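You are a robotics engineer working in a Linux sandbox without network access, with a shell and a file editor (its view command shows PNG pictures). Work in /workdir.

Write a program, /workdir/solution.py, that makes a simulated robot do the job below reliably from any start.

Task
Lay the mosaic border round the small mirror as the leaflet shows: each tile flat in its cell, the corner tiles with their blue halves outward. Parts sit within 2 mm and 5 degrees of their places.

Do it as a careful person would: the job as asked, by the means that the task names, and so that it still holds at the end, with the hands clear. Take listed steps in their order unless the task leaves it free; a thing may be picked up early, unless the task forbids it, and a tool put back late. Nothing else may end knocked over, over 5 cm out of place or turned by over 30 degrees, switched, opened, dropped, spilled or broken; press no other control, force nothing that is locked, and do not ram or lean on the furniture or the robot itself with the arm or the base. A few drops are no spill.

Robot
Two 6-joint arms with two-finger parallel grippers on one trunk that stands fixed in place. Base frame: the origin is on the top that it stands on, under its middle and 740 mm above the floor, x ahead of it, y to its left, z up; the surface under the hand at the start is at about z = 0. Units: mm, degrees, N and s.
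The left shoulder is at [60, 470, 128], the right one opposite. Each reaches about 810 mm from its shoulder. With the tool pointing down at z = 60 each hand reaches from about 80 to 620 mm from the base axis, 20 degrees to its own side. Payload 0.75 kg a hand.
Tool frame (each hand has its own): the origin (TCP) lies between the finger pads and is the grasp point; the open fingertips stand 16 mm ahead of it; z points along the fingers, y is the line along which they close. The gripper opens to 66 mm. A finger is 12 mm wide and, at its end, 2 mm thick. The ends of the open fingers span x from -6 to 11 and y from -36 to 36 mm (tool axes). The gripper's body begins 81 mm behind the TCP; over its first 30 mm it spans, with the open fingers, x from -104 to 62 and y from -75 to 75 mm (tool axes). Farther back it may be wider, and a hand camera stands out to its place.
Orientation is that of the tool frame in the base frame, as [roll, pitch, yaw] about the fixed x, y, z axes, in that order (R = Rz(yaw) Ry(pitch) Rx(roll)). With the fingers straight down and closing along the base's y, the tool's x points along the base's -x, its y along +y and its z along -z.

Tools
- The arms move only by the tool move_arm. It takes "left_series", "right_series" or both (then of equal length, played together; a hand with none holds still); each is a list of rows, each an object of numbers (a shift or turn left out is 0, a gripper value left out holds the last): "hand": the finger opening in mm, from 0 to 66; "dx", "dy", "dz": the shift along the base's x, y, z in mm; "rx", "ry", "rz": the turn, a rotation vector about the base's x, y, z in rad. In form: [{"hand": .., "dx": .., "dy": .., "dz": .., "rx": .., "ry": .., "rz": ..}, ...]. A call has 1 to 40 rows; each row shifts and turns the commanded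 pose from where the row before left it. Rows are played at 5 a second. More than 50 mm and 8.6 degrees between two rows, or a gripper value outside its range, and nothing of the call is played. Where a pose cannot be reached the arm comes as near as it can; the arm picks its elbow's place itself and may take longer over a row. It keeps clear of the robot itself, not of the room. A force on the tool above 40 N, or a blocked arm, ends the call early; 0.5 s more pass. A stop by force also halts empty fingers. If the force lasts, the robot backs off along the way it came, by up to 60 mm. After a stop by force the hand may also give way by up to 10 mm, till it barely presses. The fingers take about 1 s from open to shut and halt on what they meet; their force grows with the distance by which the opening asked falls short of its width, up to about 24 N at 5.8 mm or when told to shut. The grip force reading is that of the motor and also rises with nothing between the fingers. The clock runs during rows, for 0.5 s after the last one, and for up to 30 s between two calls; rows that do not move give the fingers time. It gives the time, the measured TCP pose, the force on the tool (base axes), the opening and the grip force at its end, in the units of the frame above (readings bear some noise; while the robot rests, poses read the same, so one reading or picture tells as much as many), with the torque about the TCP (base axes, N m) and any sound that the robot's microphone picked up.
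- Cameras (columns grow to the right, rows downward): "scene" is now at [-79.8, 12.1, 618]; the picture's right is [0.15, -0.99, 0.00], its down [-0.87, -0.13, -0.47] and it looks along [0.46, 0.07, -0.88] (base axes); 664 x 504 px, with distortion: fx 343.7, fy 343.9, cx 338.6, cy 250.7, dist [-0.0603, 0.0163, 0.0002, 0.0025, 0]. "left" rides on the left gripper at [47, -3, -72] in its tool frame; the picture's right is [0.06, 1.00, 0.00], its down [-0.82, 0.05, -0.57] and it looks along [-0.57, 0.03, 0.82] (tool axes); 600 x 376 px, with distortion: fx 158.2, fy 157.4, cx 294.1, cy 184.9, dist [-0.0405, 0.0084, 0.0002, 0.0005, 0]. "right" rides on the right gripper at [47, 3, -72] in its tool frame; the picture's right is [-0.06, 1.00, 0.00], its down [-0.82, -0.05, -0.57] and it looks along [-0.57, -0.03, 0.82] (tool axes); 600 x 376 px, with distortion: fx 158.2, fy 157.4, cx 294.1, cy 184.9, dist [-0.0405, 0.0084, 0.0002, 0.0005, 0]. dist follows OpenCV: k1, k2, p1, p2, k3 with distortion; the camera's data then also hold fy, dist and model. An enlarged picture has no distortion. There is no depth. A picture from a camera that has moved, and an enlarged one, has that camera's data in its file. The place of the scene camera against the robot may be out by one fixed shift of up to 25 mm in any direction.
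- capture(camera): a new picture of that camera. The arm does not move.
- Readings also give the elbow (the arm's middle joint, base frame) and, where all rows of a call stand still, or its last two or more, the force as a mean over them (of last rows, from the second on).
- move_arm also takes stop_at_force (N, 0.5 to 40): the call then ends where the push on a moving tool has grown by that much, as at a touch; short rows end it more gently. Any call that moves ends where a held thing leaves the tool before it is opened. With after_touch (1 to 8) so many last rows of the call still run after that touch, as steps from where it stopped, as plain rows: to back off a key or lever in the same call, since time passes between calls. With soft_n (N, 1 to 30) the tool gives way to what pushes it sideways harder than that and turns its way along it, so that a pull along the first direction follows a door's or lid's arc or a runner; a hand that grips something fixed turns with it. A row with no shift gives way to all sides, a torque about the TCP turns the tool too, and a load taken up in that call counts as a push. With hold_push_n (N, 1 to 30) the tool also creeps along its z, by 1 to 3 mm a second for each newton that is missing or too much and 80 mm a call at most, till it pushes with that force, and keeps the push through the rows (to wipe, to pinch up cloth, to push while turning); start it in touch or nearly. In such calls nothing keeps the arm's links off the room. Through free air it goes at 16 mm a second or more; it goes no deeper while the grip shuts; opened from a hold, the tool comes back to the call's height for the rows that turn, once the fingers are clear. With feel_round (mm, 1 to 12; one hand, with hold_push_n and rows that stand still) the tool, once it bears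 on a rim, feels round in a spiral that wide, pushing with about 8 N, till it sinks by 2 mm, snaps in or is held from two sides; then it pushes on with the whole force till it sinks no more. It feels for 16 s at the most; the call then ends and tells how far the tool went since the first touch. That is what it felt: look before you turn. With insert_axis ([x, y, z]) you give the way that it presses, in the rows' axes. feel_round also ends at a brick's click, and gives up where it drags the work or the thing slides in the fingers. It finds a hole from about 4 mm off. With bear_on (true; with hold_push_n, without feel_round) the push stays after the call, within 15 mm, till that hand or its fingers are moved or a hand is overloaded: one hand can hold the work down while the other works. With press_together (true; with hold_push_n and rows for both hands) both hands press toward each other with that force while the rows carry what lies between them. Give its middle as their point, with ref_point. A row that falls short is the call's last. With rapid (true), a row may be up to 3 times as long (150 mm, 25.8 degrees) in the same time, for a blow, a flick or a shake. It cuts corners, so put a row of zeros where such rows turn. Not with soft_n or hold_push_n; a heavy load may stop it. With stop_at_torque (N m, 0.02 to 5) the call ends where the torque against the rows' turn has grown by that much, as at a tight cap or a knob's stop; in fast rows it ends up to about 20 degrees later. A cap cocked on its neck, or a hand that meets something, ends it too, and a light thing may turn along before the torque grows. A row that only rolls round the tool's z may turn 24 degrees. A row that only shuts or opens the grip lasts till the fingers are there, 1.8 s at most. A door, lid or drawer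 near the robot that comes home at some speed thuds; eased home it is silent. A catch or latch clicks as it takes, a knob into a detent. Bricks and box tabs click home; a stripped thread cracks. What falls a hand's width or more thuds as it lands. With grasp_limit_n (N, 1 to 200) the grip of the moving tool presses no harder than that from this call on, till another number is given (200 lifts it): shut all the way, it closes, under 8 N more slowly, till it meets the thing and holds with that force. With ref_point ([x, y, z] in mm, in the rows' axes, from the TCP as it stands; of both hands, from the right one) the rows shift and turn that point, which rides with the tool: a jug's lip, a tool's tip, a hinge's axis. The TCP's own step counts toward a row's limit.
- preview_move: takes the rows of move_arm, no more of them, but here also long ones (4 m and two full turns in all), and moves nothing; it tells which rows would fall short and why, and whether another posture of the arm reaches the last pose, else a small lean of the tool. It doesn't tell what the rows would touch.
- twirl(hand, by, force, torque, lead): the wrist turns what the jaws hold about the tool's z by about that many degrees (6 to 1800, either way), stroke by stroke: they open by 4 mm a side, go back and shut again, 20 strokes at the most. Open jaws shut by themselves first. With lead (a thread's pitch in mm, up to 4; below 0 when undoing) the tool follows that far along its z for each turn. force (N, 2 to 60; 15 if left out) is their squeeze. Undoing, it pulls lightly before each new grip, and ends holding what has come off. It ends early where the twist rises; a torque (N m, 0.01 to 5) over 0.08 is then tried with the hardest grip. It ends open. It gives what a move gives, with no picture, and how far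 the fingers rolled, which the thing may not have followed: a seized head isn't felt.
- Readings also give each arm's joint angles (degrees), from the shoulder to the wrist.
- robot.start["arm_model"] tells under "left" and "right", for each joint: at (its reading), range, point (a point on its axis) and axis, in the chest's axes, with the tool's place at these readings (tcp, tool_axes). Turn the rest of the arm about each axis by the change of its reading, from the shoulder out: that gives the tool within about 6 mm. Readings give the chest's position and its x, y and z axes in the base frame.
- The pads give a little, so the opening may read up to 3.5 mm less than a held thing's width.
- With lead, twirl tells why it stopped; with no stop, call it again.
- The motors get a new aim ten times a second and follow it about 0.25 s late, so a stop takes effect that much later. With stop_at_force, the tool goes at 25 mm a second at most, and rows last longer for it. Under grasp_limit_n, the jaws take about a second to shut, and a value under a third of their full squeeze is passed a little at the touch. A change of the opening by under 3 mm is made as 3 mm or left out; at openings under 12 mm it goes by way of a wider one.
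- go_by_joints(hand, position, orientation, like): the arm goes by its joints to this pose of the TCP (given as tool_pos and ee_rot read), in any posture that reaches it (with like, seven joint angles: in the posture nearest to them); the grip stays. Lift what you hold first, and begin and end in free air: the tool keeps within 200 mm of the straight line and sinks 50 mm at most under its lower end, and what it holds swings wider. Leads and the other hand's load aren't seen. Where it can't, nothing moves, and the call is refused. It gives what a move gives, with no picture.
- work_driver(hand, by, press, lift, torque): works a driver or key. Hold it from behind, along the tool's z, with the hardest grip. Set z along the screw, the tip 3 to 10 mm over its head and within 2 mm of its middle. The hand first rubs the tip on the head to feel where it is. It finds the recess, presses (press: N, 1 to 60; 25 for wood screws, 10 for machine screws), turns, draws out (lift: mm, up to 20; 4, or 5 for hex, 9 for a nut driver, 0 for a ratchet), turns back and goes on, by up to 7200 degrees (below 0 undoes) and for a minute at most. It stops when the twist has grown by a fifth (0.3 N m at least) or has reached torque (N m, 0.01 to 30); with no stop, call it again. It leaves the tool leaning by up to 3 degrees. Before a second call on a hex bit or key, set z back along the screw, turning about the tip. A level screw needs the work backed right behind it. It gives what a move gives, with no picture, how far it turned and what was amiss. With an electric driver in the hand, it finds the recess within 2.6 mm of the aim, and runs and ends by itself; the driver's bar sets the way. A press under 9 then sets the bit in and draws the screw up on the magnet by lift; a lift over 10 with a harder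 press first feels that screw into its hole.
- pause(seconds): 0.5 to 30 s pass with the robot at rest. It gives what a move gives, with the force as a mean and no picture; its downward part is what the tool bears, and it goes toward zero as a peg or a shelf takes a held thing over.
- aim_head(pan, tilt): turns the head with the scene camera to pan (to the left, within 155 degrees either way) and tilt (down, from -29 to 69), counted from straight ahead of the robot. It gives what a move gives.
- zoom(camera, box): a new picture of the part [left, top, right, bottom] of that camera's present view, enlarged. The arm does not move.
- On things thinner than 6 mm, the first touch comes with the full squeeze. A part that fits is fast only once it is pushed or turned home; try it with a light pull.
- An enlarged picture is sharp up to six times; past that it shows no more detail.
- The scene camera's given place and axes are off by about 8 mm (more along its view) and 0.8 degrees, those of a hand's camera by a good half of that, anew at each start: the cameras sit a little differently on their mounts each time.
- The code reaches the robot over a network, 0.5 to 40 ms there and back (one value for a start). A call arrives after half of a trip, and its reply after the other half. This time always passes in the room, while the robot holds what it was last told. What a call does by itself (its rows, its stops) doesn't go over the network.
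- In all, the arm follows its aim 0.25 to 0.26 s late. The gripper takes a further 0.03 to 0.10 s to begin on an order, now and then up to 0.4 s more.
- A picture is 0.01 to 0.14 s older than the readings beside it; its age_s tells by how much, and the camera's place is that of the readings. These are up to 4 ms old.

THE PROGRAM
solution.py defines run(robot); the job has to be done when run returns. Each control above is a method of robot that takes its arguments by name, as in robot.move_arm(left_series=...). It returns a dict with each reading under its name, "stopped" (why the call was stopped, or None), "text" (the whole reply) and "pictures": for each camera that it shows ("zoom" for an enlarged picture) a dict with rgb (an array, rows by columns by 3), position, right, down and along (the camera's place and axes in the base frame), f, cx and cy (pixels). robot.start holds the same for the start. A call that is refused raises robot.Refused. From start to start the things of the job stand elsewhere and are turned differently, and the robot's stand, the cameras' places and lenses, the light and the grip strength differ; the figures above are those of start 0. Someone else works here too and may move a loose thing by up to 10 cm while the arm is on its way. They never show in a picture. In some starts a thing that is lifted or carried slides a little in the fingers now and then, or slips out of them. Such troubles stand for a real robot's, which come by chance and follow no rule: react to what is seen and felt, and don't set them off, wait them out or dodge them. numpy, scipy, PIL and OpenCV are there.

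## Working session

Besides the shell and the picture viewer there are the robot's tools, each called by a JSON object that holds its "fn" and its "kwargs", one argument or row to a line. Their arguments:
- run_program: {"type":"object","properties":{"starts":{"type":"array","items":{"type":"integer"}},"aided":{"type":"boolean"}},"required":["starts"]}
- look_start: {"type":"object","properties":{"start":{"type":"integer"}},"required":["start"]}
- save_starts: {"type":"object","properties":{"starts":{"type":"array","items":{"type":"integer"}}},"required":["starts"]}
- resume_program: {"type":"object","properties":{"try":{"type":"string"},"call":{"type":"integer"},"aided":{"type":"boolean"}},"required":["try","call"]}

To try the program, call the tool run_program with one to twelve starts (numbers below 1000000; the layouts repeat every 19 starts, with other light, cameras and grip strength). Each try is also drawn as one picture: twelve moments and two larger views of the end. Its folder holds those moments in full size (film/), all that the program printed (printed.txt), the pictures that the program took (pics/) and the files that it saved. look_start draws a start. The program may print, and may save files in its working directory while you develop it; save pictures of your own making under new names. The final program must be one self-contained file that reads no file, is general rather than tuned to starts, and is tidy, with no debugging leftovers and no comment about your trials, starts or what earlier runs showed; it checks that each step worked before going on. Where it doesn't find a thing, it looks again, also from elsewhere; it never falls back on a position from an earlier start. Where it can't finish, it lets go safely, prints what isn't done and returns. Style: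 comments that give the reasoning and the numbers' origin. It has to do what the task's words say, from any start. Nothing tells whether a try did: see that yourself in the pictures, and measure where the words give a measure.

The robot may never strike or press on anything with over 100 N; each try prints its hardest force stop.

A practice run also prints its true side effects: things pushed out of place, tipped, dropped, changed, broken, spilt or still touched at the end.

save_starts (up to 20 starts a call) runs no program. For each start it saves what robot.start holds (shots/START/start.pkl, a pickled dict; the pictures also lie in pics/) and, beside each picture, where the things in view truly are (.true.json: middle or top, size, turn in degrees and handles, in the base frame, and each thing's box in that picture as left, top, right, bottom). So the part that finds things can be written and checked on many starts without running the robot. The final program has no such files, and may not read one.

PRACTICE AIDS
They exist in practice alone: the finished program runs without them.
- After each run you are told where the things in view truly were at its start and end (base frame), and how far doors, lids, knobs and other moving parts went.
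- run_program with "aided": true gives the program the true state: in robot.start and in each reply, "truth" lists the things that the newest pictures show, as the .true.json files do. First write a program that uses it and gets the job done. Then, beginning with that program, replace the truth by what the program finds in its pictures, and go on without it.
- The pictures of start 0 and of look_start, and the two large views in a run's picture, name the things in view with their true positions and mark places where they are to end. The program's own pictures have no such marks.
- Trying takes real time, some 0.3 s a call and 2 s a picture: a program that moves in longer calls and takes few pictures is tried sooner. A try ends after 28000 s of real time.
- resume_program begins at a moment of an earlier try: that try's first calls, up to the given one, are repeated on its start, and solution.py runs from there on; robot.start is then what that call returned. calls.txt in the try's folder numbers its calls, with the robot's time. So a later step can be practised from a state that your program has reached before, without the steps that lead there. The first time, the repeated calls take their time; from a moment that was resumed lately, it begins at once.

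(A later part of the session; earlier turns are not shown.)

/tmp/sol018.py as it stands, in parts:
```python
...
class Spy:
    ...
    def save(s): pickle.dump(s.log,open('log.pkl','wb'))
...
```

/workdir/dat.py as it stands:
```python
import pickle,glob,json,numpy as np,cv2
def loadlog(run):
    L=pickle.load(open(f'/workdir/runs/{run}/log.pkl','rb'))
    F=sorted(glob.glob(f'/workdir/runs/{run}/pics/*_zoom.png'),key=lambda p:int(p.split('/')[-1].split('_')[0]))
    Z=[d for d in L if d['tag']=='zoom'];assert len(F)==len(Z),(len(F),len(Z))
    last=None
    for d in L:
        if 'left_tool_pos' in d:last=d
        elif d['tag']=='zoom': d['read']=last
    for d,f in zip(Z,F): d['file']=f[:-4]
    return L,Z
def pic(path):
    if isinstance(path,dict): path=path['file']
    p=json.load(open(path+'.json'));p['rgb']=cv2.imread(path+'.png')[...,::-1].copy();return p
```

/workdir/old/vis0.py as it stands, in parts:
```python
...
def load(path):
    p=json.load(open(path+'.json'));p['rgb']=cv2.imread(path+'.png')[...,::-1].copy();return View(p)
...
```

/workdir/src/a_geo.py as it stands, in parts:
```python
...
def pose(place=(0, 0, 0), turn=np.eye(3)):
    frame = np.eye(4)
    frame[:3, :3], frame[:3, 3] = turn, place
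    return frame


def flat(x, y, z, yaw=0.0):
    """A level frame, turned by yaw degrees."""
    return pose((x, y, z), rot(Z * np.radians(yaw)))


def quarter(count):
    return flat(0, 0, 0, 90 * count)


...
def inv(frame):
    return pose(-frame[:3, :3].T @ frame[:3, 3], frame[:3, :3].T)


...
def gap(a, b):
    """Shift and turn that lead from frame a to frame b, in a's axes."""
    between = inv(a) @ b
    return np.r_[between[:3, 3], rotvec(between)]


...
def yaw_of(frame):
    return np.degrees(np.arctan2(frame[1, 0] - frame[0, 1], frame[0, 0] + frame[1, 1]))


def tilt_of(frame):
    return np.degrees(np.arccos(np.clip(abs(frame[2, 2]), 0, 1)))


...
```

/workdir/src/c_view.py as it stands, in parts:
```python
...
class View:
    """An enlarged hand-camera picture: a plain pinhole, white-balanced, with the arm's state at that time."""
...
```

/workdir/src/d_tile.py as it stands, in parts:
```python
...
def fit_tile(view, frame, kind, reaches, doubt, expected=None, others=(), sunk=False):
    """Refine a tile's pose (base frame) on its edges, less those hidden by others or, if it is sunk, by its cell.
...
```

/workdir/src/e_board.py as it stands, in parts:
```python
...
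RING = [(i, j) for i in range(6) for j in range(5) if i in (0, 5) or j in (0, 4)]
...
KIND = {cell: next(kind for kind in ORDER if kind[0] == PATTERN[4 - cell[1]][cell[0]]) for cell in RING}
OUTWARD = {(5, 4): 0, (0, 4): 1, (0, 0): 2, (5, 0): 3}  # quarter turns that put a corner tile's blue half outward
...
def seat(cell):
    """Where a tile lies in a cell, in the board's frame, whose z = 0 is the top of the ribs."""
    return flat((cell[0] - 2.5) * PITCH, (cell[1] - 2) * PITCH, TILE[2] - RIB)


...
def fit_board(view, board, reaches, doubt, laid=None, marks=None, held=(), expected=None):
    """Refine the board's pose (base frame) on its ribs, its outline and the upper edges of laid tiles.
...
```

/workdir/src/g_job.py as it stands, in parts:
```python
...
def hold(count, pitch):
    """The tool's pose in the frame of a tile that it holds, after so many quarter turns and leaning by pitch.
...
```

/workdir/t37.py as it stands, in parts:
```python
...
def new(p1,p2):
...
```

{"fn": "run_program", "kwargs": {
  "starts": [1911,1912,1913,1914,1915,1916,1917,1918,1919,1920]
}}

```text
start 1911: the program ran to its end; ended at 869 s after 813 calls; force stops 0; side effects: none; picture: runs/030_start1911/film.png
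truly, at the start (base frame, mm): small mirror board middle [335.0, 58.0, 17.0], turned -90.0 degrees; two-colour corner tile middle [390.0, 371.0, 16.0], turned 73.0 degrees; two-colour corner tile middle [450.0, -5.0, 16.0], turned -78.0 degrees; two-colour corner tile middle [361.0, -147.0, 16.0], turned -86.0 degrees; two-colour corner tile middle [315.0, 382.0, 16.0], turned -64.0 degrees; teal mosaic tile middle [418.0, 272.0, 16.0], turned -11.0 degrees; yellow mosaic tile middle [444.0, 342.0, 16.0], turned 32.0 degrees; blue mosaic tile middle [405.0, -97.0, 16.0], turned 172.0 degrees; teal mosaic tile middle [329.0, -202.0, 16.0], turned -98.0 degrees; yellow mosaic tile middle [227.0, 214.0, 16.0], turned -143.0 degrees; blue mosaic tile middle [198.0, 299.0, 6.0], turned 2.0 degrees; white mosaic tile middle [405.0, 213.0, 16.0], turned 7.0 degrees; teal mosaic tile middle [443.0, -181.0, 16.0], turned 11.0 degrees; yellow mosaic tile middle [221.0, 72.0, 16.0], turned 171.0 degrees; blue mosaic tile middle [348.0, 229.0, 16.0], turned 139.0 degrees; blue mosaic tile middle [209.0, -193.0, 13.0], turned -121.0 degrees
truly, at the end (base frame, mm): small mirror board middle [335.0, 58.0, 17.0], turned -90.0 degrees; two-colour corner tile middle [272.0, -19.0, 28.0], turned 0.0 degrees; two-colour corner tile middle [273.0, 136.0, 28.0], turned -90.0 degrees; two-colour corner tile middle [397.0, -20.0, 28.0], turned 90.0 degrees; two-colour corner tile middle [396.0, 135.0, 28.0], turned -180.0 degrees; teal mosaic tile middle [273.0, 105.0, 28.0], turned -180.0 degrees; yellow mosaic tile middle [397.0, 43.0, 28.0], turned -180.0 degrees; blue mosaic tile middle [336.0, -19.0, 28.0], turned 180.0 degrees; teal mosaic tile middle [397.0, 11.0, 28.0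], turned 0.0 degrees; yellow mosaic tile middle [273.0, 74.0, 28.0], turned 0.0 degrees; blue mosaic tile middle [273.0, 43.0, 28.0], turned -90.0 degrees; white mosaic tile middle [305.0, -19.0, 28.0], turned -90.0 degrees; teal mosaic tile middle [273.0, 12.0, 28.0], turned 90.0 degrees; yellow mosaic tile middle [304.0, 136.0, 28.0], turned 0.0 degrees; blue mosaic tile middle [397.0, 74.0, 28.0], turned 180.0 degrees; yellow mosaic tile middle [366.0, -19.0, 28.0], turned 90.0 degrees
The border is laid.

start 1912: the program ran to its end; ended at 919 s after 842 calls; force stops 0; side effects: none; picture: runs/030_start1912/film.png
truly, at the start (base frame, mm): small mirror board middle [275.0, 62.0, 17.0], turned -180.0 degrees; two-colour corner tile middle [385.0, 367.0, 16.0], turned 77.0 degrees; two-colour corner tile middle [365.0, -50.0, 16.0], turned 88.0 degrees; two-colour corner tile middle [285.0, -163.0, 16.0], turned -81.0 degrees; two-colour corner tile middle [211.0, 368.0, 16.0], turned -175.0 degrees; teal mosaic tile middle [355.0, 279.0, 16.0], turned 88.0 degrees; yellow mosaic tile middle [307.0, 341.0, 16.0], turned -103.0 degrees; blue mosaic tile middle [351.0, -138.0, 16.0], turned -147.0 degrees; teal mosaic tile middle [150.0, -179.0, 6.0], turned -90.0 degrees; yellow mosaic tile middle [174.0, 185.0, 16.0], turned 3.0 degrees; blue mosaic tile middle [236.0, 266.0, 16.0], turned 42.0 degrees; white mosaic tile middle [398.0, 226.0, 16.0], turned 3.0 degrees; teal mosaic tile middle [357.0, -238.0, 16.0], turned -85.0 degrees; yellow mosaic tile middle [108.0, -99.0, 6.0], turned -35.0 degrees; blue mosaic tile middle [285.0, 279.0, 16.0], turned -86.0 degrees; teal mosaic tile middle [296.0, 181.0, 16.0], turned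 45.0 degrees
truly, at the end (base frame, mm): small mirror board middle [275.0, 62.0, 17.0], turned -180.0 degrees; two-colour corner tile middle [353.0, 0.0, 28.0], turned 90.0 degrees; two-colour corner tile middle [197.0, -1.0, 28.0], turned 0.0 degrees; two-colour corner tile middle [197.0, 123.0, 28.0], turned -90.0 degrees; two-colour corner tile middle [352.0, 125.0, 28.0], turned 180.0 degrees; teal mosaic tile middle [321.0, 125.0, 28.0], turned -180.0 degrees; yellow mosaic tile middle [352.0, 93.0, 28.0], turned 0.0 degrees; blue mosaic tile middle [198.0, 61.0, 28.0], turned -179.0 degrees; teal mosaic tile middle [228.0, -1.0, 28.0], turned 90.0 degrees; yellow mosaic tile middle [197.0, 31.0, 28.0], turned 0.0 degrees; blue mosaic tile middle [290.0, 1.0, 28.0], turned 90.0 degrees; white mosaic tile middle [352.0, 32.0, 28.0], turned 0.0 degrees; teal mosaic tile middle [321.0, 0.0, 28.0], turned -180.0 degrees; yellow mosaic tile middle [290.0, 124.0, 28.0], turned 0.0 degrees; blue mosaic tile middle [259.0, 125.0, 28.0], turned -180.0 degrees; teal mosaic tile middle [228.0, 124.0, 28.0], turned 0.0 degrees
Trying again: the tile isn't where it was
Trying again: the tile isn't where it was
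Trying again: the tile isn't where it was
The border is laid.

start 1913: the program ran to its end; ended at 1073 s after 970 calls; force stops 0; side effects: none; picture: runs/030_start1913/film.png
truly, at the start (base frame, mm): small mirror board middle [285.0, 58.0, 17.0], turned -90.0 degrees; two-colour corner tile middle [159.0, 306.0, 13.0], turned -23.0 degrees; two-colour corner tile middle [355.0, -163.0, 16.0], turned -91.0 degrees; two-colour corner tile middle [343.0, -97.0, 16.0], turned -111.0 degrees; two-colour corner tile middle [193.0, 389.0, 12.0], turned -94.0 degrees; teal mosaic tile middle [260.0, 232.0, 16.0], turned -66.0 degrees; yellow mosaic tile middle [411.0, 381.0, 13.0], turned 24.0 degrees; blue mosaic tile middle [393.0, -108.0, 16.0], turned 113.0 degrees; teal mosaic tile middle [371.0, -233.0, 16.0], turned 90.0 degrees; yellow mosaic tile middle [124.0, 155.0, 6.0], turned -19.0 degrees; blue mosaic tile middle [331.0, 302.0, 16.0], turned -83.0 degrees; white mosaic tile middle [345.0, 223.0, 16.0], turned -41.0 degrees; teal mosaic tile middle [204.0, -255.0, 16.0], turned 75.0 degrees; yellow mosaic tile middle [93.0, -93.0, 6.0], turned 47.0 degrees; blue mosaic tile middle [285.0, 279.0, 16.0], turned -86.0 degrees; teal mosaic tile middle [133.0, 217.0, 6.0], turned -100.0 degrees
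truly, at the end (base frame, mm): small mirror board middle [285.0, 58.0, 17.0], turned -90.0 degrees; two-colour corner tile middle [346.0, 135.0, 28.0], turned 180.0 degrees; two-colour corner tile middle [347.0, -20.0, 28.0], turned 90.0 degrees; two-colour corner tile middle [222.0, 136.0, 28.0], turned -90.0 degrees; two-colour corner tile middle [222.0, -19.0, 28.0], turned 0.0 degrees; teal mosaic tile middle [222.0, 12.0, 28.0], turned -90.0 degrees; yellow mosaic tile middle [315.0, -19.0, 28.0], turned 180.0 degrees; blue mosaic tile middle [285.0, -19.0, 28.0], turned 0.0 degrees; teal mosaic tile middle [223.0, 105.0, 28.0], turned 90.0 degrees; yellow mosaic tile middle [254.0, 136.0, 28.0], turned -180.0 degrees; blue mosaic tile middle [223.0, 43.0, 28.0], turned 180.0 degrees; white mosaic tile middle [253.0, -19.0, 28.0], turned -180.0 degrees; teal mosaic tile middle [346.0, 105.0, 28.0], turned 0.0 degrees; yellow mosaic tile middle [222.0, 74.0, 28.0], turned -180.0 degrees; blue mosaic tile middle [347.0, 73.0, 28.0], turned 0.0 degrees; teal mosaic tile middle [347.0, 12.0, 28.0], turned -90.0 degrees
Trying again: the tile isn't where it was
The border is laid.

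start 1914: the program ran to its end; ended at 909 s after 826 calls; force stops 0; side effects: none; picture: runs/030_start1914/film.png
truly, at the start (base frame, mm): small mirror board middle [255.0, 27.0, 17.0], turned -179.0 degrees; two-colour corner tile middle [267.0, 249.0, 16.0], turned -114.0 degrees; two-colour corner tile middle [408.0, -86.0, 16.0], turned 141.0 degrees; two-colour corner tile middle [335.0, -213.0, 16.0], turned -81.0 degrees; two-colour corner tile middle [228.0, 340.0, 13.0], turned 59.0 degrees; teal mosaic tile middle [394.0, 93.0, 16.0], turned 155.0 degrees; yellow mosaic tile middle [453.0, 264.0, 16.0], turned -49.0 degrees; blue mosaic tile middle [439.0, -155.0, 16.0], turned -107.0 degrees; teal mosaic tile middle [280.0, -231.0, 16.0], turned -175.0 degrees; yellow mosaic tile middle [109.0, 116.0, 6.0], turned 68.0 degrees; blue mosaic tile middle [321.0, 331.0, 16.0], turned 139.0 degrees; white mosaic tile middle [443.0, 35.0, 16.0], turned -100.0 degrees; teal mosaic tile middle [428.0, -309.0, 16.0], turned 159.0 degrees; yellow mosaic tile middle [315.0, -132.0, 16.0], turned 151.0 degrees; blue mosaic tile middle [326.0, 218.0, 16.0], turned 8.0 degrees; teal mosaic tile middle [285.0, 152.0, 16.0], turned 124.0 degrees
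truly, at the end (base frame, mm): small mirror board middle [255.0, 28.0, 17.0], turned -178.0 degrees; two-colour corner tile middle [331.0, 92.0, 28.0], turned -178.0 degrees; two-colour corner tile middle [334.0, -33.0, 28.0], turned 92.0 degrees; two-colour corner tile middle [176.0, 87.0, 28.0], turned -88.0 degrees; two-colour corner tile middle [179.0, -36.0, 28.0], turned 2.0 degrees; teal mosaic tile middle [299.0, 91.0, 28.0], turned 92.0 degrees; yellow mosaic tile middle [331.0, 60.0, 28.0], turned -178.0 degrees; blue mosaic tile middle [272.0, -33.0, 28.0], turned 2.0 degrees; teal mosaic tile middle [302.0, -33.0, 28.0], turned -178.0 degrees; yellow mosaic tile middle [268.0, 90.0, 28.0], turned 92.0 degrees; blue mosaic tile middle [238.0, 90.0, 28.0], turned 2.0 degrees; white mosaic tile middle [176.0, 57.0, 28.0], turned 92.0 degrees; teal mosaic tile middle [210.0, -36.0, 28.0], turned -178.0 degrees; yellow mosaic tile middle [241.0, -35.0, 28.0], turned -178.0 degrees; blue mosaic tile middle [177.0, 26.0, 28.0], turned -179.0 degrees; teal mosaic tile middle [207.0, 89.0, 28.0], turned 2.0 degrees
Trying again: the tile isn't where it was
Trying again: the tile won't go into its cell
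Trying again: the fingers don't get down round the tile
The border is laid.

start 1915: the program ran to its end; ended at 1077 s after 937 calls; force stops 0; side effects: none; picture: runs/030_start1915/film.png
truly, at the start (base frame, mm): small mirror board middle [292.0, 19.0, 17.0], turned -20.0 degrees; two-colour corner tile middle [452.0, 257.0, 16.0], turned -168.0 degrees; two-colour corner tile middle [405.0, -213.0, 16.0], turned -91.0 degrees; two-colour corner tile middle [328.0, -191.0, 16.0], turned 6.0 degrees; two-colour corner tile middle [262.0, 343.0, 12.0], turned -79.0 degrees; teal mosaic tile middle [405.0, 229.0, 16.0], turned 88.0 degrees; yellow mosaic tile middle [347.0, 338.0, 13.0], turned -14.0 degrees; blue mosaic tile middle [429.0, -161.0, 16.0], turned -62.0 degrees; teal mosaic tile middle [448.0, -294.0, 16.0], turned -179.0 degrees; yellow mosaic tile middle [130.0, 157.0, 6.0], turned -2.0 degrees; blue mosaic tile middle [200.0, 259.0, 11.0], turned 105.0 degrees; white mosaic tile middle [420.0, 183.0, 16.0], turned 93.0 degrees; teal mosaic tile middle [207.0, -264.0, 12.0], turned -53.0 degrees; yellow mosaic tile middle [218.0, -142.0, 16.0], turned -170.0 degrees; blue mosaic tile middle [335.0, 229.0, 16.0], turned -86.0 degrees; teal mosaic tile middle [305.0, 162.0, 16.0], turned -157.0 degrees
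truly, at the end (base frame, mm): small mirror board middle [292.0, 19.0, 17.0], turned -20.0 degrees; two-colour corner tile middle [241.0, 104.0, 28.0], turned -110.0 degrees; two-colour corner tile middle [343.0, -67.0, 28.0], turned 70.0 degrees; two-colour corner tile middle [197.0, -13.0, 28.0], turned -21.0 degrees; two-colour corner tile middle [386.0, 50.0, 28.0], turned 160.0 degrees; teal mosaic tile middle [357.0, 61.0, 28.0], turned 160.0 degrees; yellow mosaic tile middle [376.0, 21.0, 28.0], turned -20.0 degrees; blue mosaic tile middle [219.0, 45.0, 28.0], turned -110.0 degrees; teal mosaic tile middle [314.0, -56.0, 28.0], turned 70.0 degrees; yellow mosaic tile middle [328.0, 72.0, 28.0], turned -20.0 degrees; blue mosaic tile middle [285.0, -44.0, 28.0], turned 160.0 degrees; white mosaic tile middle [354.0, -36.0, 28.0], turned 160.0 degrees; teal mosaic tile middle [228.0, -23.0, 28.0], turned 160.0 degrees; yellow mosaic tile middle [209.0, 16.0, 28.0], turned -21.0 degrees; blue mosaic tile middle [299.0, 83.0, 28.0], turned 160.0 degrees; teal mosaic tile middle [270.0, 94.0, 28.0], turned -20.0 degrees
The border is laid.

start 1916: the program ran to its end; ended at 1056 s after 978 calls; force stops 0; side effects: none; picture: runs/030_start1916/film.png
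truly, at the start (base frame, mm): small mirror board middle [335.0, 8.0, 17.0], turned -90.0 degrees; two-colour corner tile middle [377.0, 300.0, 16.0], turned 78.0 degrees; two-colour corner tile middle [405.0, -213.0, 16.0], turned -91.0 degrees; two-colour corner tile middle [335.0, -213.0, 16.0], turned -81.0 degrees; two-colour corner tile middle [238.0, 318.0, 16.0], turned 54.0 degrees; teal mosaic tile middle [405.0, 229.0, 16.0], turned 88.0 degrees; yellow mosaic tile middle [462.0, 298.0, 13.0], turned 17.0 degrees; blue mosaic tile middle [417.0, -135.0, 16.0], turned 33.0 degrees; teal mosaic tile middle [449.0, -297.0, 16.0], turned 20.0 degrees; yellow mosaic tile middle [174.0, -109.0, 6.0], turned -167.0 degrees; blue mosaic tile middle [238.0, 193.0, 16.0], turned -165.0 degrees; white mosaic tile middle [419.0, 182.0, 16.0], turned -46.0 degrees; teal mosaic tile middle [208.0, -235.0, 13.0], turned 157.0 degrees; yellow mosaic tile middle [335.0, -124.0, 16.0], turned -18.0 degrees; blue mosaic tile middle [335.0, 229.0, 16.0], turned -86.0 degrees; teal mosaic tile middle [133.0, -28.0, 6.0], turned 77.0 degrees
truly, at the end (base frame, mm): small mirror board middle [335.0, 7.0, 17.0], turned -90.0 degrees; two-colour corner tile middle [397.0, 86.0, 28.0], turned -180.0 degrees; two-colour corner tile middle [397.0, -70.0, 28.0], turned 90.0 degrees; two-colour corner tile middle [273.0, -70.0, 28.0], turned 0.0 degrees; two-colour corner tile middle [272.0, 85.0, 28.0], turned -90.0 degrees; teal mosaic tile middle [396.0, 54.0, 28.0], turned 90.0 degrees; yellow mosaic tile middle [397.0, -8.0, 28.0], turned -90.0 degrees; blue mosaic tile middle [335.0, -70.0, 28.0], turned -90.0 degrees; teal mosaic tile middle [397.0, -38.0, 28.0],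 turned -180.0 degrees; yellow mosaic tile middle [273.0, 22.0, 28.0], turned -90.0 degrees; blue mosaic tile middle [397.0, 23.0, 28.0], turned 0.0 degrees; white mosaic tile middle [366.0, 86.0, 28.0], turned 90.0 degrees; teal mosaic tile middle [273.0, 54.0, 28.0], turned 180.0 degrees; yellow mosaic tile middle [365.0, -70.0, 28.0], turned 0.0 degrees; blue mosaic tile middle [273.0, -8.0, 28.0], turned 90.0 degrees; teal mosaic tile middle [272.0, -40.0, 28.0], turned 0.0 degrees
Trying again: the tile isn't where it was
Trying again: the tile isn't where it was
Trying again: the tile isn't where it was
Trying again: the tile isn't where it was
The border is laid.

start 1917: the program ran to its end; ended at 3065 s after 2587 calls; force stops 0; side effects: none; picture: runs/030_start1917/film.png
truly, at the start (base frame, mm): small mirror board middle [335.0, 8.0, 17.0], turned -90.0 degrees; two-colour corner tile middle [439.0, 286.0, 16.0], turned 121.0 degrees; two-colour corner tile middle [405.0, -213.0, 16.0], turned -91.0 degrees; two-colour corner tile middle [309.0, -198.0, 16.0], turned -100.0 degrees; two-colour corner tile middle [217.0, 204.0, 16.0], turned 74.0 degrees; teal mosaic tile middle [405.0, 229.0, 16.0], turned 88.0 degrees; yellow mosaic tile middle [323.0, 332.0, 16.0], turned -6.0 degrees; blue mosaic tile middle [448.0, -42.0, 16.0], turned 80.0 degrees; teal mosaic tile middle [466.0, -242.0, 11.0], turned 170.0 degrees; yellow mosaic tile middle [160.0, 72.0, 6.0], turned 54.0 degrees; blue mosaic tile middle [450.0, 342.0, 12.0], turned -16.0 degrees; white mosaic tile middle [438.0, 177.0, 16.0], turned -111.0 degrees; teal mosaic tile middle [303.0, -293.0, 16.0], turned 150.0 degrees; yellow mosaic tile middle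 [134.0, -126.0, 6.0], turned 35.0 degrees; blue mosaic tile middle [335.0, 229.0, 16.0], turned -86.0 degrees; teal mosaic tile middle [301.0, 174.0, 16.0], turned 94.0 degrees
truly, at the end (base frame, mm): small mirror board middle [335.0, 8.0, 17.0], turned -90.0 degrees; two-colour corner tile middle [273.0, 86.0, 28.0], turned -90.0 degrees; two-colour corner tile middle [397.0, -70.0, 28.0], turned 90.0 degrees; two-colour corner tile middle [273.0, -70.0, 28.0], turned 0.0 degrees; two-colour corner tile middle [396.0, 86.0, 28.0], turned -180.0 degrees; teal mosaic tile middle [272.0, -38.0, 28.0], turned 90.0 degrees; yellow mosaic tile middle [304.0, 86.0, 28.0], turned -180.0 degrees; blue mosaic tile middle [273.0, -8.0, 28.0], turned 90.0 degrees; teal mosaic tile middle [397.0, -38.0, 28.0], turned 0.0 degrees; yellow mosaic tile middle [272.0, 23.0, 28.0], turned -180.0 degrees; blue mosaic tile middle [343.0, 86.0, 36.0], turned 90.0 degrees; white mosaic tile middle [365.0, 86.0, 28.0], turned -180.0 degrees; teal mosaic tile middle [272.0, 54.0, 28.0], turned 180.0 degrees; yellow mosaic tile middle [365.0, -70.0, 28.0], turned 90.0 degrees; blue mosaic tile middle [397.0, 23.0, 28.0], turned -90.0 degrees; teal mosaic tile middle [396.0, 54.0, 28.0], turned -180.0 degrees
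Trying again: the tile isn't where it was
Trying again: the tile isn't where it was
Trying again: the tile isn't where it was
Trying again: the tile is of another kind
Trying again: the cells for white tiles are out of reach
Trying again: the cells for white tiles are out of reach
Trying again: the tile isn't where it was
Trying again: no blue tile is to be seen
Trying again: the tile isn't where it was
Trying again: the tile isn't where it was
Trying again: the tile isn't where it was
Trying again: the tile isn't where it was
Trying again: the tile isn't where it was
Trying again: the tile isn't where it was
Trying again: the tile isn't where it was
Trying again: the tile isn't where it was
Trying again: the tile isn't where it was
Trying again: a tile is out of reach
Trying again: the tile isn't where it was
Trying again: the tile isn't where it was
Trying again: the tile isn't where it was
Trying again: the tile isn't where it was
Trying again: the tile isn't where it was
Trying again: the tile isn't where it was
Trying again: the tile isn't where it was
Trying again: the tile isn't where it was
Trying again: the tile isn't where it was
Trying again: the tile isn't where it was
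Trying again: no blue tile is to be seen
Trying again: the tile isn't where it was
Trying again: no blue tile is to be seen
Trying again: the tile isn't where it was
Trying again: the tile isn't where it was
Trying again: the tile isn't where it was
Trying again: the tile isn't where it was
Trying again: the tile has moved
Trying again: the tile isn't where it was
Trying again: the tile isn't where it was
Trying again: the tile isn't where it was
Trying again: the tile isn't where it was
Stopped: no headway
Tiles not laid: 1 blue

start 1918: the program ran to its end; ended at 884 s after 767 calls; force stops 0; side effects: none; picture: runs/030_start1918/film.png
truly, at the start (base frame, mm): small mirror board middle [197.0, 24.0, 16.0], turned -170.0 degrees; two-colour corner tile middle [248.0, 262.0, 16.0], turned 173.0 degrees; two-colour corner tile middle [382.0, -215.0, 16.0], turned -110.0 degrees; two-colour corner tile middle [427.0, -99.0, 16.0], turned 118.0 degrees; two-colour corner tile middle [361.0, 340.0, 12.0], turned 2.0 degrees; teal mosaic tile middle [414.0, 210.0, 16.0], turned 106.0 degrees; yellow mosaic tile middle [208.0, 318.0, 12.0], turned 95.0 degrees; blue mosaic tile middle [405.0, -147.0, 16.0], turned 172.0 degrees; teal mosaic tile middle [439.0, -242.0, 16.0], turned -1.0 degrees; yellow mosaic tile middle [378.0, 83.0, 16.0], turned -151.0 degrees; blue mosaic tile middle [241.0, 204.0, 16.0], turned 57.0 degrees; white mosaic tile middle [432.0, 49.0, 16.0], turned -115.0 degrees; teal mosaic tile middle [291.0, -220.0, 16.0], turned 136.0 degrees; yellow mosaic tile middle [283.0, -123.0, 16.0], turned 149.0 degrees; blue mosaic tile middle [428.0, -27.0, 16.0], turned 97.0 degrees; teal mosaic tile middle [335.0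, 163.0, 16.0], turned -99.0 degrees
truly, at the end (base frame, mm): small mirror board middle [197.0, 24.0, 16.0], turned -170.0 degrees; two-colour corner tile middle [261.0, 99.0, 31.0], turned -169.0 degrees; two-colour corner tile middle [131.0, -51.0, 21.0], turned 10.0 degrees; two-colour corner tile middle [109.0, 71.0, 19.0], turned -80.0 degrees; two-colour corner tile middle [283.0, -23.0, 33.0], turned 101.0 degrees; teal mosaic tile middle [139.0, 77.0, 22.0], turned -80.0 degrees; yellow mosaic tile middle [191.0, -39.0, 26.0], turned -170.0 degrees; blue mosaic tile middle [222.0, -35.0, 28.0], turned 10.0 degrees; teal mosaic tile middle [252.0, -29.0, 30.0], turned -170.0 degrees; yellow mosaic tile middle [200.0, 88.0, 26.0], turned 10.0 degrees; blue mosaic tile middle [121.0, 10.0, 20.0], turned -80.0 degrees; white mosaic tile middle [278.0, 8.0, 32.0], turned -80.0 degrees; teal mosaic tile middle [161.0, -46.0, 23.0], turned 10.0 degrees; yellow mosaic tile middle [125.0, -21.0, 21.0], turned -80.0 degrees; blue mosaic tile middle [170.0, 83.0, 24.0], turned -170.0 degrees; teal mosaic tile middle [230.0, 94.0, 29.0], turned -170.0 degrees
Trying again: the tile isn't where it was
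Trying again: the tile isn't where it was
The border is laid.

start 1919: the program ran to its end; ended at 920 s after 806 calls; force stops 0; side effects: none; picture: runs/030_start1919/film.png
truly, at the start (base frame, mm): small mirror board middle [290.0, 13.0, 17.0], turned -2.0 degrees; two-colour corner tile middle [210.0, 333.0, 13.0], turned -26.0 degrees; two-colour corner tile middle [405.0, -213.0, 16.0], turned -91.0 degrees; two-colour corner tile middle [447.0, -58.0, 16.0], turned -11.0 degrees; two-colour corner tile middle [388.0, 337.0, 14.0], turned 45.0 degrees; teal mosaic tile middle [422.0, 227.0, 16.0], turned -138.0 degrees; yellow mosaic tile middle [235.0, 216.0, 16.0], turned 108.0 degrees; blue mosaic tile middle [441.0, -157.0, 16.0], turned -62.0 degrees; teal mosaic tile middle [206.0, -204.0, 12.0], turned 80.0 degrees; yellow mosaic tile middle [384.0, -159.0, 16.0], turned 45.0 degrees; blue mosaic tile middle [216.0, 283.0, 16.0], turned -5.0 degrees; white mosaic tile middle [427.0, 146.0, 16.0], turned 113.0 degrees; teal mosaic tile middle [311.0, -291.0, 16.0], turned -50.0 degrees; yellow mosaic tile middle [265.0, -129.0, 16.0], turned 63.0 degrees; blue mosaic tile middle [335.0, 229.0, 16.0], turned -86.0 degrees; teal mosaic tile middle [335.0, 163.0, 16.0], turned -99.0 degrees
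truly, at the end (base frame, mm): small mirror board middle [290.0, 14.0, 17.0], turned -2.0 degrees; two-colour corner tile middle [211.0, -45.0, 28.0], turned -2.0 degrees; two-colour corner tile middle [214.0, 78.0, 28.0], turned -91.0 degrees; two-colour corner tile middle [365.0, -50.0, 28.0], turned 88.0 degrees; two-colour corner tile middle [370.0, 73.0, 28.0], turned 179.0 degrees; teal mosaic tile middle [338.0, 74.0, 28.0], turned -2.0 degrees; yellow mosaic tile middle [211.0, -15.0, 28.0], turned 88.0 degrees; blue mosaic tile middle [304.0, -49.0, 28.0], turned -2.0 degrees; teal mosaic tile middle [242.0, -47.0, 28.0], turned 178.0 degrees; yellow mosaic tile middle [272.0, -48.0, 28.0], turned -92.0 degrees; blue mosaic tile middle [368.0, 11.0, 28.0], turned 88.0 degrees; white mosaic tile middle [366.0, -19.0, 28.0], turned 178.0 degrees; teal mosaic tile middle [334.0, -50.0, 28.0], turned -92.0 degrees; yellow mosaic tile middle [368.0, 42.0, 28.0], turned 88.0 degrees; blue mosaic tile middle [276.0, 77.0, 28.0], turned -2.0 degrees; teal mosaic tile middle [246.0, 78.0, 28.0], turned -91.0 degrees
Trying again: the tile isn't where it was
Trying again: the tile isn't where it was
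The border is laid.

start 1920: the program ran to its end; ended at 946 s after 836 calls; force stops 0; side effects: none; picture: runs/030_start1920/film.png
truly, at the start (base frame, mm): small mirror board middle [285.0, 58.0, 17.0], turned -90.0 degrees; two-colour corner tile middle [170.0, 363.0, 16.0], turned -12.0 degrees; two-colour corner tile middle [355.0, -163.0, 16.0], turned -91.0 degrees; two-colour corner tile middle [285.0, -163.0, 16.0], turned -81.0 degrees; two-colour corner tile middle [281.0, 330.0, 16.0], turned 69.0 degrees; teal mosaic tile middle [385.0, 260.0, 16.0], turned 168.0 degrees; yellow mosaic tile middle [151.0, 297.0, 11.0], turned 15.0 degrees; blue mosaic tile middle [381.0, -105.0, 16.0], turned 18.0 degrees; teal mosaic tile middle [411.0, -231.0, 13.0], turned -92.0 degrees; yellow mosaic tile middle [148.0, 118.0, 11.0], turned 129.0 degrees; blue mosaic tile middle [225.0, 288.0, 16.0], turned -70.0 degrees; white mosaic tile middle [366.0, 202.0, 16.0], turned 173.0 degrees; teal mosaic tile middle [251.0, -255.0, 16.0], turned -116.0 degrees; yellow mosaic tile middle [264.0, -107.0, 16.0], turned 50.0 degrees; blue mosaic tile middle [285.0, 279.0, 16.0], turned -86.0 degrees; teal mosaic tile middle [131.0, 203.0, 6.0], turned -93.0 degrees
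truly, at the end (base frame, mm): small mirror board middle [285.0, 58.0, 17.0], turned -90.0 degrees; two-colour corner tile middle [346.0, 135.0, 28.0], turned 180.0 degrees; two-colour corner tile middle [347.0, -20.0, 28.0], turned 90.0 degrees; two-colour corner tile middle [223.0, 135.0, 28.0], turned -90.0 degrees; two-colour corner tile middle [222.0, -19.0, 28.0], turned 0.0 degrees; teal mosaic tile middle [347.0, 12.0, 28.0], turned -180.0 degrees; yellow mosaic tile middle [223.0, 74.0, 28.0], turned 0.0 degrees; blue mosaic tile middle [285.0, -19.0, 28.0], turned -90.0 degrees; teal mosaic tile middle [222.0, 11.0, 28.0], turned 90.0 degrees; yellow mosaic tile middle [348.0, 42.0, 28.0], turned 90.0 degrees; blue mosaic tile middle [347.0, 74.0, 28.0], turned 90.0 degrees; white mosaic tile middle [254.0, -19.0, 28.0], turned 90.0 degrees; teal mosaic tile middle [223.0, 104.0, 28.0], turned -180.0 degrees; yellow mosaic tile middle [316.0, -19.0, 28.0], turned -90.0 degrees; blue mosaic tile middle [223.0, 43.0, 28.0], turned -90.0 degrees; teal mosaic tile middle [347.0, 105.0, 28.0], turned 90.0 degrees
The border is laid.
```

View /workdir/runs/030_start1917/film.png

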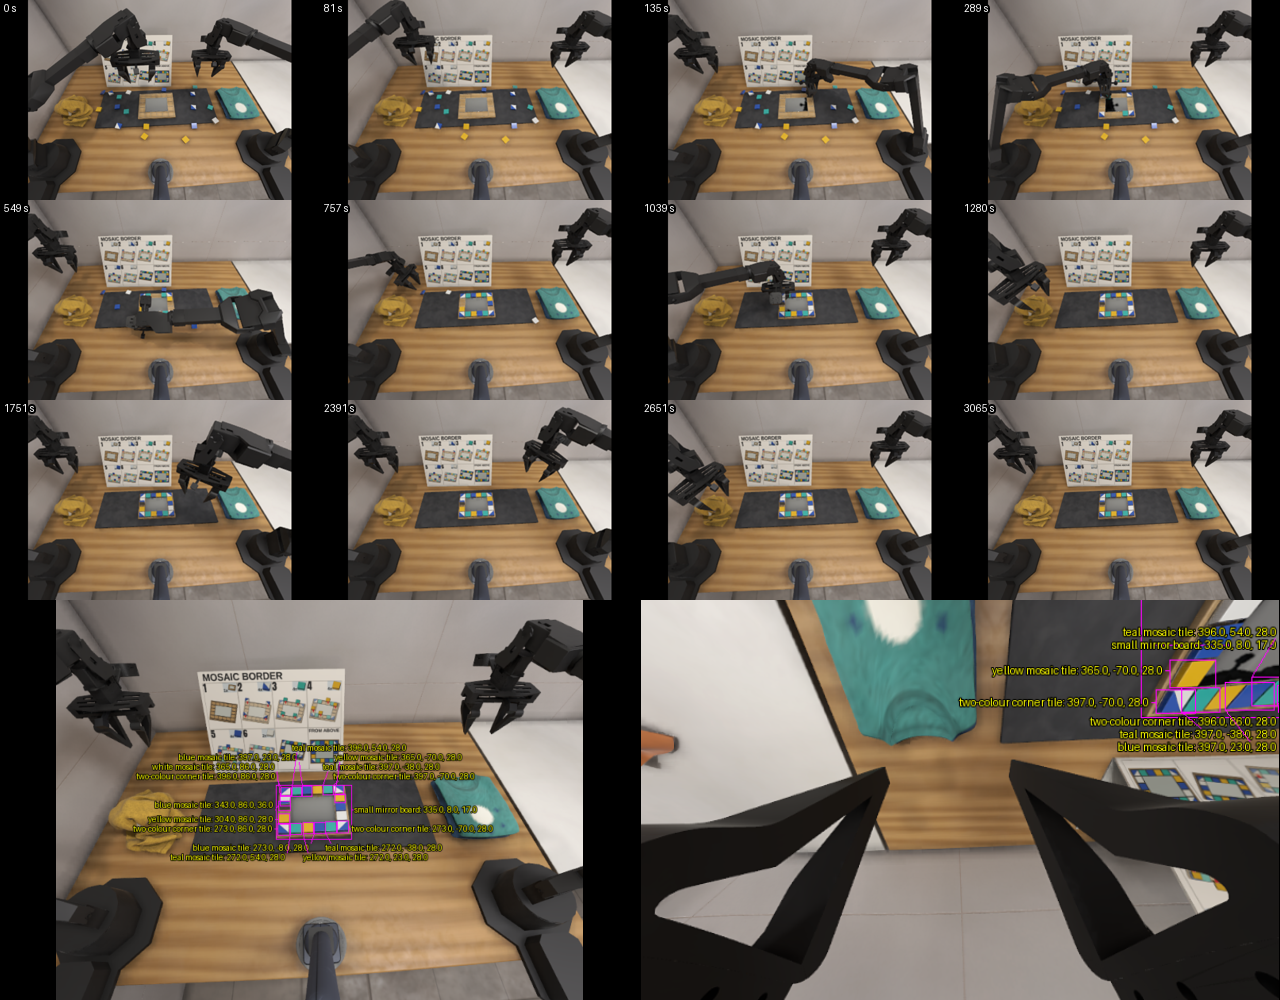

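```bash
cd /workdir; head -5 runs/030_start1917/calls.txt | cut -c1-250; sed -n 700,705p runs/030_start1917/calls.txt | cut -c1-250; cat runs/030_start1917/pics/005_zoom.json | head -c 900; ls runs/030_start1917/pics | wc -l; ls runs/030_start1917/film
```

```text
1 1.7 s go_by_joints
2 3.0 s go_by_joints
3 4.0 s move_arm
4 4.9 s move_arm
5 5.0 s zoom
700 768.9 s move_arm
701 769.9 s move_arm
702 770.1 s preview_move
703 772.5 s move_arm
704 772.5 s zoom
705 773.6 s move_arm
{"position": [352.8, 399.8, 312.2], "right": [-0.0616, 0.9981, -0.0007], "down": [0.8172, 0.0508, 0.5741], "along": [0.5731, 0.0348, -0.8188], "f": 514.4, "cx": 297.1, "cy": 250.1, "age_s": 0.036}1992
00_0s.png
01_81s.png
02_135s.png
03_289s.png
04_549s.png
05_757s.png
06_1039s.png
07_1280s.png
08_1751s.png
09_2391s.png
10_2651s.png
11_3065s.png
```

```bash
cd /workdir && cat > t70.py <<'EOF'
import sys,json,glob,os,re
from PIL import Image,ImageDraw
run,a,b=sys.argv[1],int(sys.argv[2]),int(sys.argv[3]);cols=int(sys.argv[4]) if len(sys.argv)>4 else 6
near=[float(x) for x in sys.argv[5].split(',')] if len(sys.argv)>5 else None
fs=sorted((int(os.path.basename(f).split('_')[0]),f) for f in glob.glob(f'runs/{run}/pics/*_zoom.png'))
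fs=[(n,f) for n,f in fs if a<=n<=b]
if near:
    fs=[(n,f) for n,f in fs if (lambda p:((p[0]-near[0])**2+(p[1]-near[1])**2)**.5<near[2] and p[2]<260)(json.load(open(f[:-3]+'json'))['position'])]
w=1500//cols;h=w*377//600
im=Image.new('RGB',(w*cols,h*((len(fs)+cols-1)//cols)))
for i,(n,f) in enumerate(fs):
    t=Image.open(f).convert('RGB').resize((w,h),Image.LANCZOS);ImageDraw.Draw(t).text((2,2),str(n),fill=(255,0,0));im.paste(t,(i%cols*w,i//cols*h))
im.save('/tmp/a.png');print(len(fs),im.size)
EOF
python3 t70.py 030_start1917 640 860 8 340,86,120
```

```text
31 (1496, 468)
```

View /tmp/a.png

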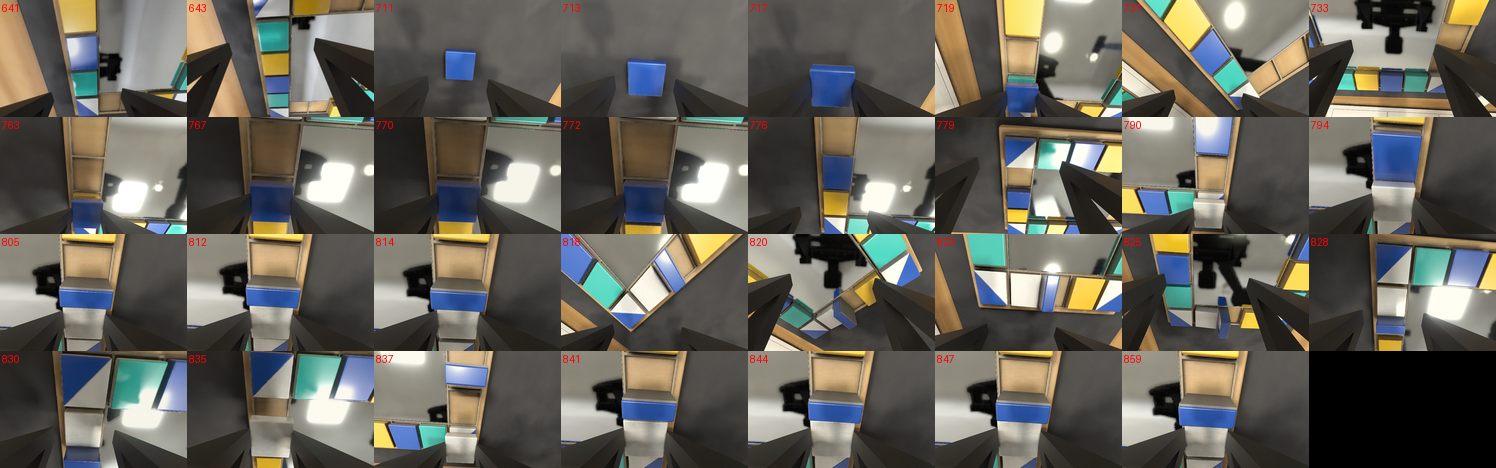

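```bash
cd /workdir && python3 t70.py 030_start1917 783 806 3; sed -n 786,816p runs/030_start1917/calls.txt | tr '\n' ';'; for n in 790 794 805 812 814; do cat runs/030_start1917/pics/${n}_zoom.json | cut -c1-150; echo; done
```

```text
5 (1500, 628)
786 864.1 s move_arm;787 865.0 s move_arm;788 866.0 s move_arm;789 866.0 s zoom;790 867.1 s move_arm;791 868.0 s move_arm;792 868.1 s zoom;793 869.1 s move_arm;794 870.1 s move_arm;795 870.1 s zoom;796 871.2 s move_arm;797 872.1 s move_arm;798 873.1 s move_arm;799 874.0 s move_arm;800 875.0 s move_arm;801 876.0 s move_arm;802 876.9 s move_arm;803 878.0 s move_arm;804 879.1 s move_arm;805 880.2 s move_arm;806 882.1 s move_arm;807 882.2 s zoom;808 883.2 s move_arm;809 884.2 s move_arm;810 886.7 s move_arm;811 886.8 s zoom;812 888.2 s move_arm;813 888.3 s zoom;814 892.8 s move_arm;815 892.8 s preview_move;816 895.4 s move_arm;{"position": [356.3, 89.2, 141.9], "right": [-0.0514, 0.9983, -0.0302], "down": [0.8406, 0.0596, 0.5384], "along": [0.5393, 0.0023, -0.8421], "f": 299

{"position": [323.6, 89.0, 129.2], "right": [-0.0596, 0.9978, -0.0281], "down": [0.8414, 0.0654, 0.5364], "along": [0.5371, 0.0082, -0.8435], "f": 414

{"position": [323.7, 89.8, 125.2], "right": [-0.0602, 0.9977, -0.0318], "down": [0.8467, 0.0679, 0.5278], "along": [0.5287, 0.0048, -0.8488], "f": 414

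{"position": [324.1, 89.7, 125.0], "right": [-0.0672, 0.9973, -0.0306], "down": [0.8439, 0.0732, 0.5314], "along": [0.5322, 0.0099, -0.8466], "f": 414

{"position": [323.8, 89.7, 121.6], "right": [-0.0671, 0.9975, -0.0232], "down": [0.8472, 0.0692, 0.5269], "along": [0.5271, 0.0156, -0.8496], "f": 414
```

View /tmp/a.png

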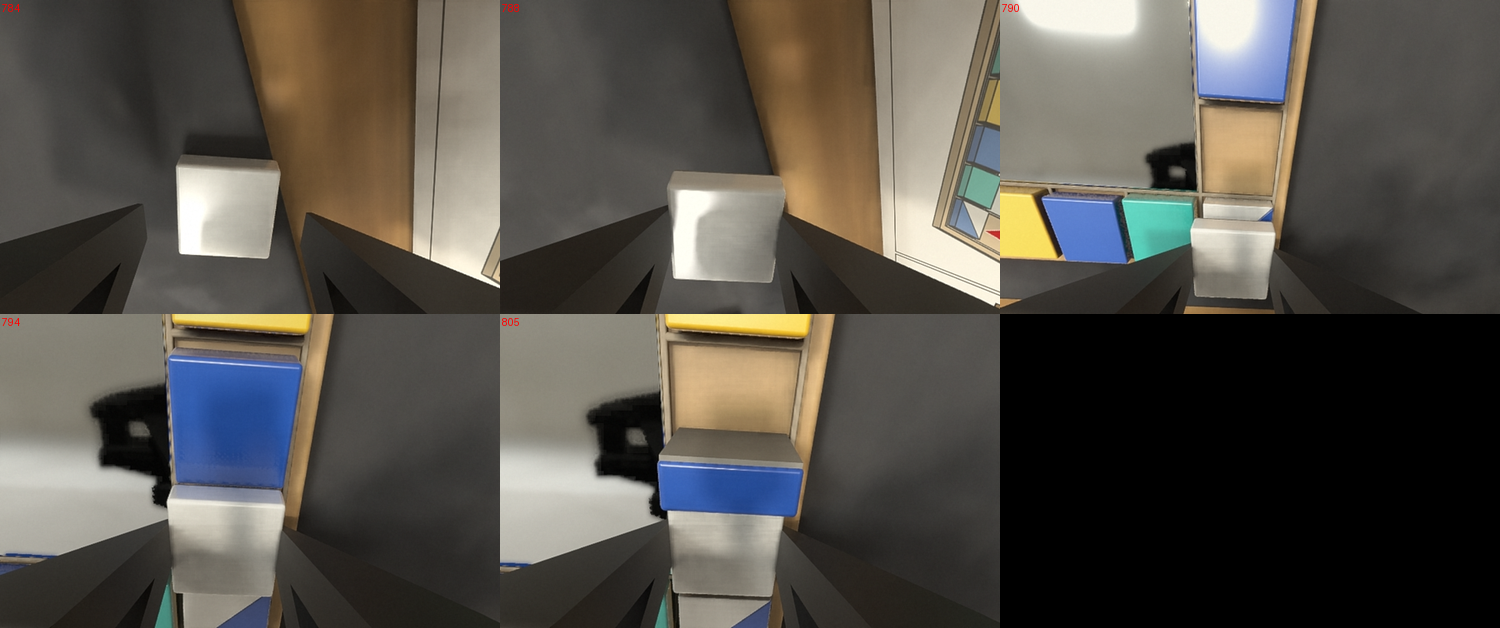

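```bash
cd /workdir && cat lib.py | head -50; cat > t71.py <<'EOF'
from lib import *
import json
from PIL import Image
class FA:
    q=np.zeros(6);opening=27.
    def __init__(s,run,hand='left'):
        s.run=run;j=json.load(open(f'runs/{run}/pics/000_{hand}.json'));s.balance=np.ones(3,np.float32)
        s.mount=pose((47,-3 if hand=='left' else 3,-72),Rotation.from_matrix(np.array([[0.06,1,0],[-.82,.05,-.57],[-.57,.03,.82]] if hand=='left' else [[-.06,1,0],[-.82,-.05,-.57],[-.57,-.03,.82]]).T).as_matrix())
    def tool(s,q): return s.cam@inv(s.mount)
    def view(s,n):
        j=json.load(open(f'runs/{s.run}/pics/{n:03d}_zoom.json'));j['rgb']=np.array(Image.open(f'runs/{s.run}/pics/{n:03d}_zoom.png').convert('RGB'))
        s.cam=pose(j['position'],Rotation.from_matrix(np.array([j['right'],j['down'],j['along']]).T).as_matrix())
        return View(j,s)
if __name__=='__main__':
    np.set_printoptions(precision=2,suppress=True,linewidth=200)
    a=FA('030_start1917');v=a.view(790);m=np.median(v.rgb[100:300,420:580].reshape(-1,3),0);print(m);a.balance=np.float32(60/m)
    B=flat(335,8,24,-90)
    laid={c:seat(c)@quarter(OUTWARD.get(c,0)) for c in RING if KIND[c]!='white'}
    cell=min(RING,key=lambda c:np.linalg.norm((B@seat(c))[:2,3]-(366,86)));print(cell,KIND[cell])
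    v=a.view(790)
    fits=[fit_board(v,pose((dx,dy,dz))@B,(10,7,4,1.8,1),(12,12,10,4,4,5),laid) for dx in(-8,0,8) for dy in(-8,0,8) for dz in (-8,0,8)]
    b=max(fits,key=lambda f:f[2]);print(b[0][:3,3],yaw_of(b[0]),tilt_of(b[0]),b[2:]);B=b[0]
    for n in (788,790,794,805,812,814,837,841,844,847,859):
        v=a.view(n);T=a.tool(0)
        if n>788:
            f=fit_board(v,B,(4,2,1.2,.8),(3,3,1,.3,.3,1),laid,[],[T@inv(hold(0,0))]);print(n,'board',gap(B,f[0])[:3],f[2:],end=' ')
        R=[]
        for dx in(-3,0,3):
          for dz in(-3,0,3):
            for p in (-8,0,8):
              h,bo,sc=fit_tile(v,T@pose((dx,0,dz))@inv(hold(0,p)),'white',(3,2,1,.6),(3,3,3,5,5,5));R.append((sc,bo,h))
        R.sort(key=lambda r:-r[0]);h=R[0][2]
        print('held',(inv(T)@h)[:3,3],'b %.2f'%R[0][1],'tilt %.1f'%tilt_of(inv(B)@h),'rel cell (world axes)',(h-(f[0] if n>788 else B)@seat(cell))[:3,3])
EOF
python3 t71.py; grep -n "" runs/030_start1917/calls.txt | awk '{print}' | awk 'BEGIN{k=0} {if($4!="preview_move")k++; if(k>=786&&k<=806) printf "%s(%d) %s %s; ",$1,k,$2,$4}'
```

```text
import glob as _g
exec(''.join(open(f).read() for f in sorted(_g.glob('/workdir/src/[a-w]_*.py'))))
from dat import *
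log=print
from plot import panel,grid
np.set_printoptions(precision=2,suppress=True,linewidth=220)
class Rb:
    def __init__(s,run):
        s.L,s.Z=loadlog(run);s.start=dict(s.L[0])
        n=int(run.split('start')[1].split('_')[0])
        s.start.setdefault('pictures',None)
        s.start['pictures']=s.L[0].get('cams') or pickle.load(open(f'/workdir/shots/{n}/start.pkl','rb'))['pictures']
def view(d,arm):
    arm.read(d['read']);return View(pic(d),arm)
def draw(v,frame,kind,im,col=(0,0,255),s=1):
    T=inv(v.camera)@frame;e=tile_edges(inv(T)[:3,3],kind)
    for a,b in zip(v.pixels(apply(T,e[:,:3]-e[:,3:6]*.6)),v.pixels(apply(T,e[:,:3]+e[:,3:6]*.6))):
        cv2.line(im,tuple(int(x) for x in ((a+.5)*s-.5)*16),tuple(int(x) for x in ((b+.5)*s-.5)*16),col,1,cv2.LINE_AA,4)
def bgr(v,s=1): return cv2.resize(v.rgb.clip(0,255).astype(np.uint8)[...,::-1].copy(),None,fx=s,fy=s,interpolation=cv2.INTER_CUBIC)
[76. 73. 70.]
(0, 3) white
[330.56   9.96  50.81] -90.3071732279651 10.167490497654507 (42, 56)
held [ 3.48 -2.99 12.81] b 0.73 tilt 13.3 rel cell (world axes) [74.57 95.46 23.8 ]
790 board [-0.34 -0.26 -1.09] (22, 26) held [ 2.9  -3.94 12.45] b 0.91 tilt 7.9 rel cell (world axes) [35.48 -1.43 16.92]
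794 board [-0.23  0.    0.01] (6, 6) held [ 3.06 -3.95 12.52] b 0.75 tilt 8.9 rel cell (world axes) [ 2.16 -1.25  2.83]
805 board [-0.21 -0.    0.02] (7, 8) held [ 1.29 -3.6  13.57] b 0.71 tilt 14.4 rel cell (world axes) [ 3.74 -0.72 -2.69]
812 board [-0.28 -0.    0.02] (7, 8) held [ 2.06 -3.69 12.95] b 0.71 tilt 12.8 rel cell (world axes) [ 3.83 -0.55 -2.06]
814 board [-0.16 -0.    0.03] (5, 7) held [10.81 -1.88  2.59] b 0.73 tilt 12.3 rel cell (world axes) [-5.39  2.23  4.99]
837 board [-0.55  1.77 -1.23] (22, 26) held [ 3.37 -3.91 10.55] b 0.93 tilt 8.0 rel cell (world axes) [32.64 -1.14 17.43]
841 board [-0.32 -0.01  0.02] (4, 7) held [ 3.03 -3.75 11.08] b 0.67 tilt 11.0 rel cell (world axes) [ 4.62 -1.43  0.38]
844 board [-0.27 -0.    0.03] (6, 6) held [ 3.09 -3.76 10.89] b 0.68 tilt 11.2 rel cell (world axes) [ 4.21 -1.29  0.2 ]
847 board [-0.09 -0.    0.01] (5, 6) held [ 2.93 -3.86 11.12] b 0.66 tilt 9.8 rel cell (world axes) [ 3.38 -1.61  0.08]
859 board [-0.19  0.    0.01] (4, 7) held [11.14 -1.9   1.01] b 0.76 tilt 12.5 rel cell (world axes) [-5.48  2.17  5.15]
812:812(786) 888.2 move_arm; 813:813(787) 888.3 zoom; 814:814(788) 892.8 move_arm; 815:815(788) 892.8 preview_move; 816:816(789) 895.4 move_arm; 817:817(790) 895.4 zoom; 818:818(791) 896.5 move_arm; 819:819(792) 896.5 zoom; 820:820(793) 897.5 move_arm; 821:821(794) 898.4 move_arm; 822:822(795) 899.4 move_arm; 823:823(796) 900.5 move_arm; 824:824(797) 900.6 zoom; 825:825(798) 906.6 move_arm; 826:826(799) 906.6 zoom; 827:827(800) 907.7 move_arm; 828:828(801) 908.7 move_arm; 829:829(802) 909.6 move_arm; 830:830(803) 910.6 move_arm; 831:831(804) 911.5 move_arm; 832:832(805) 911.6 zoom; 833:833(806) 912.6 move_arm; 
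```

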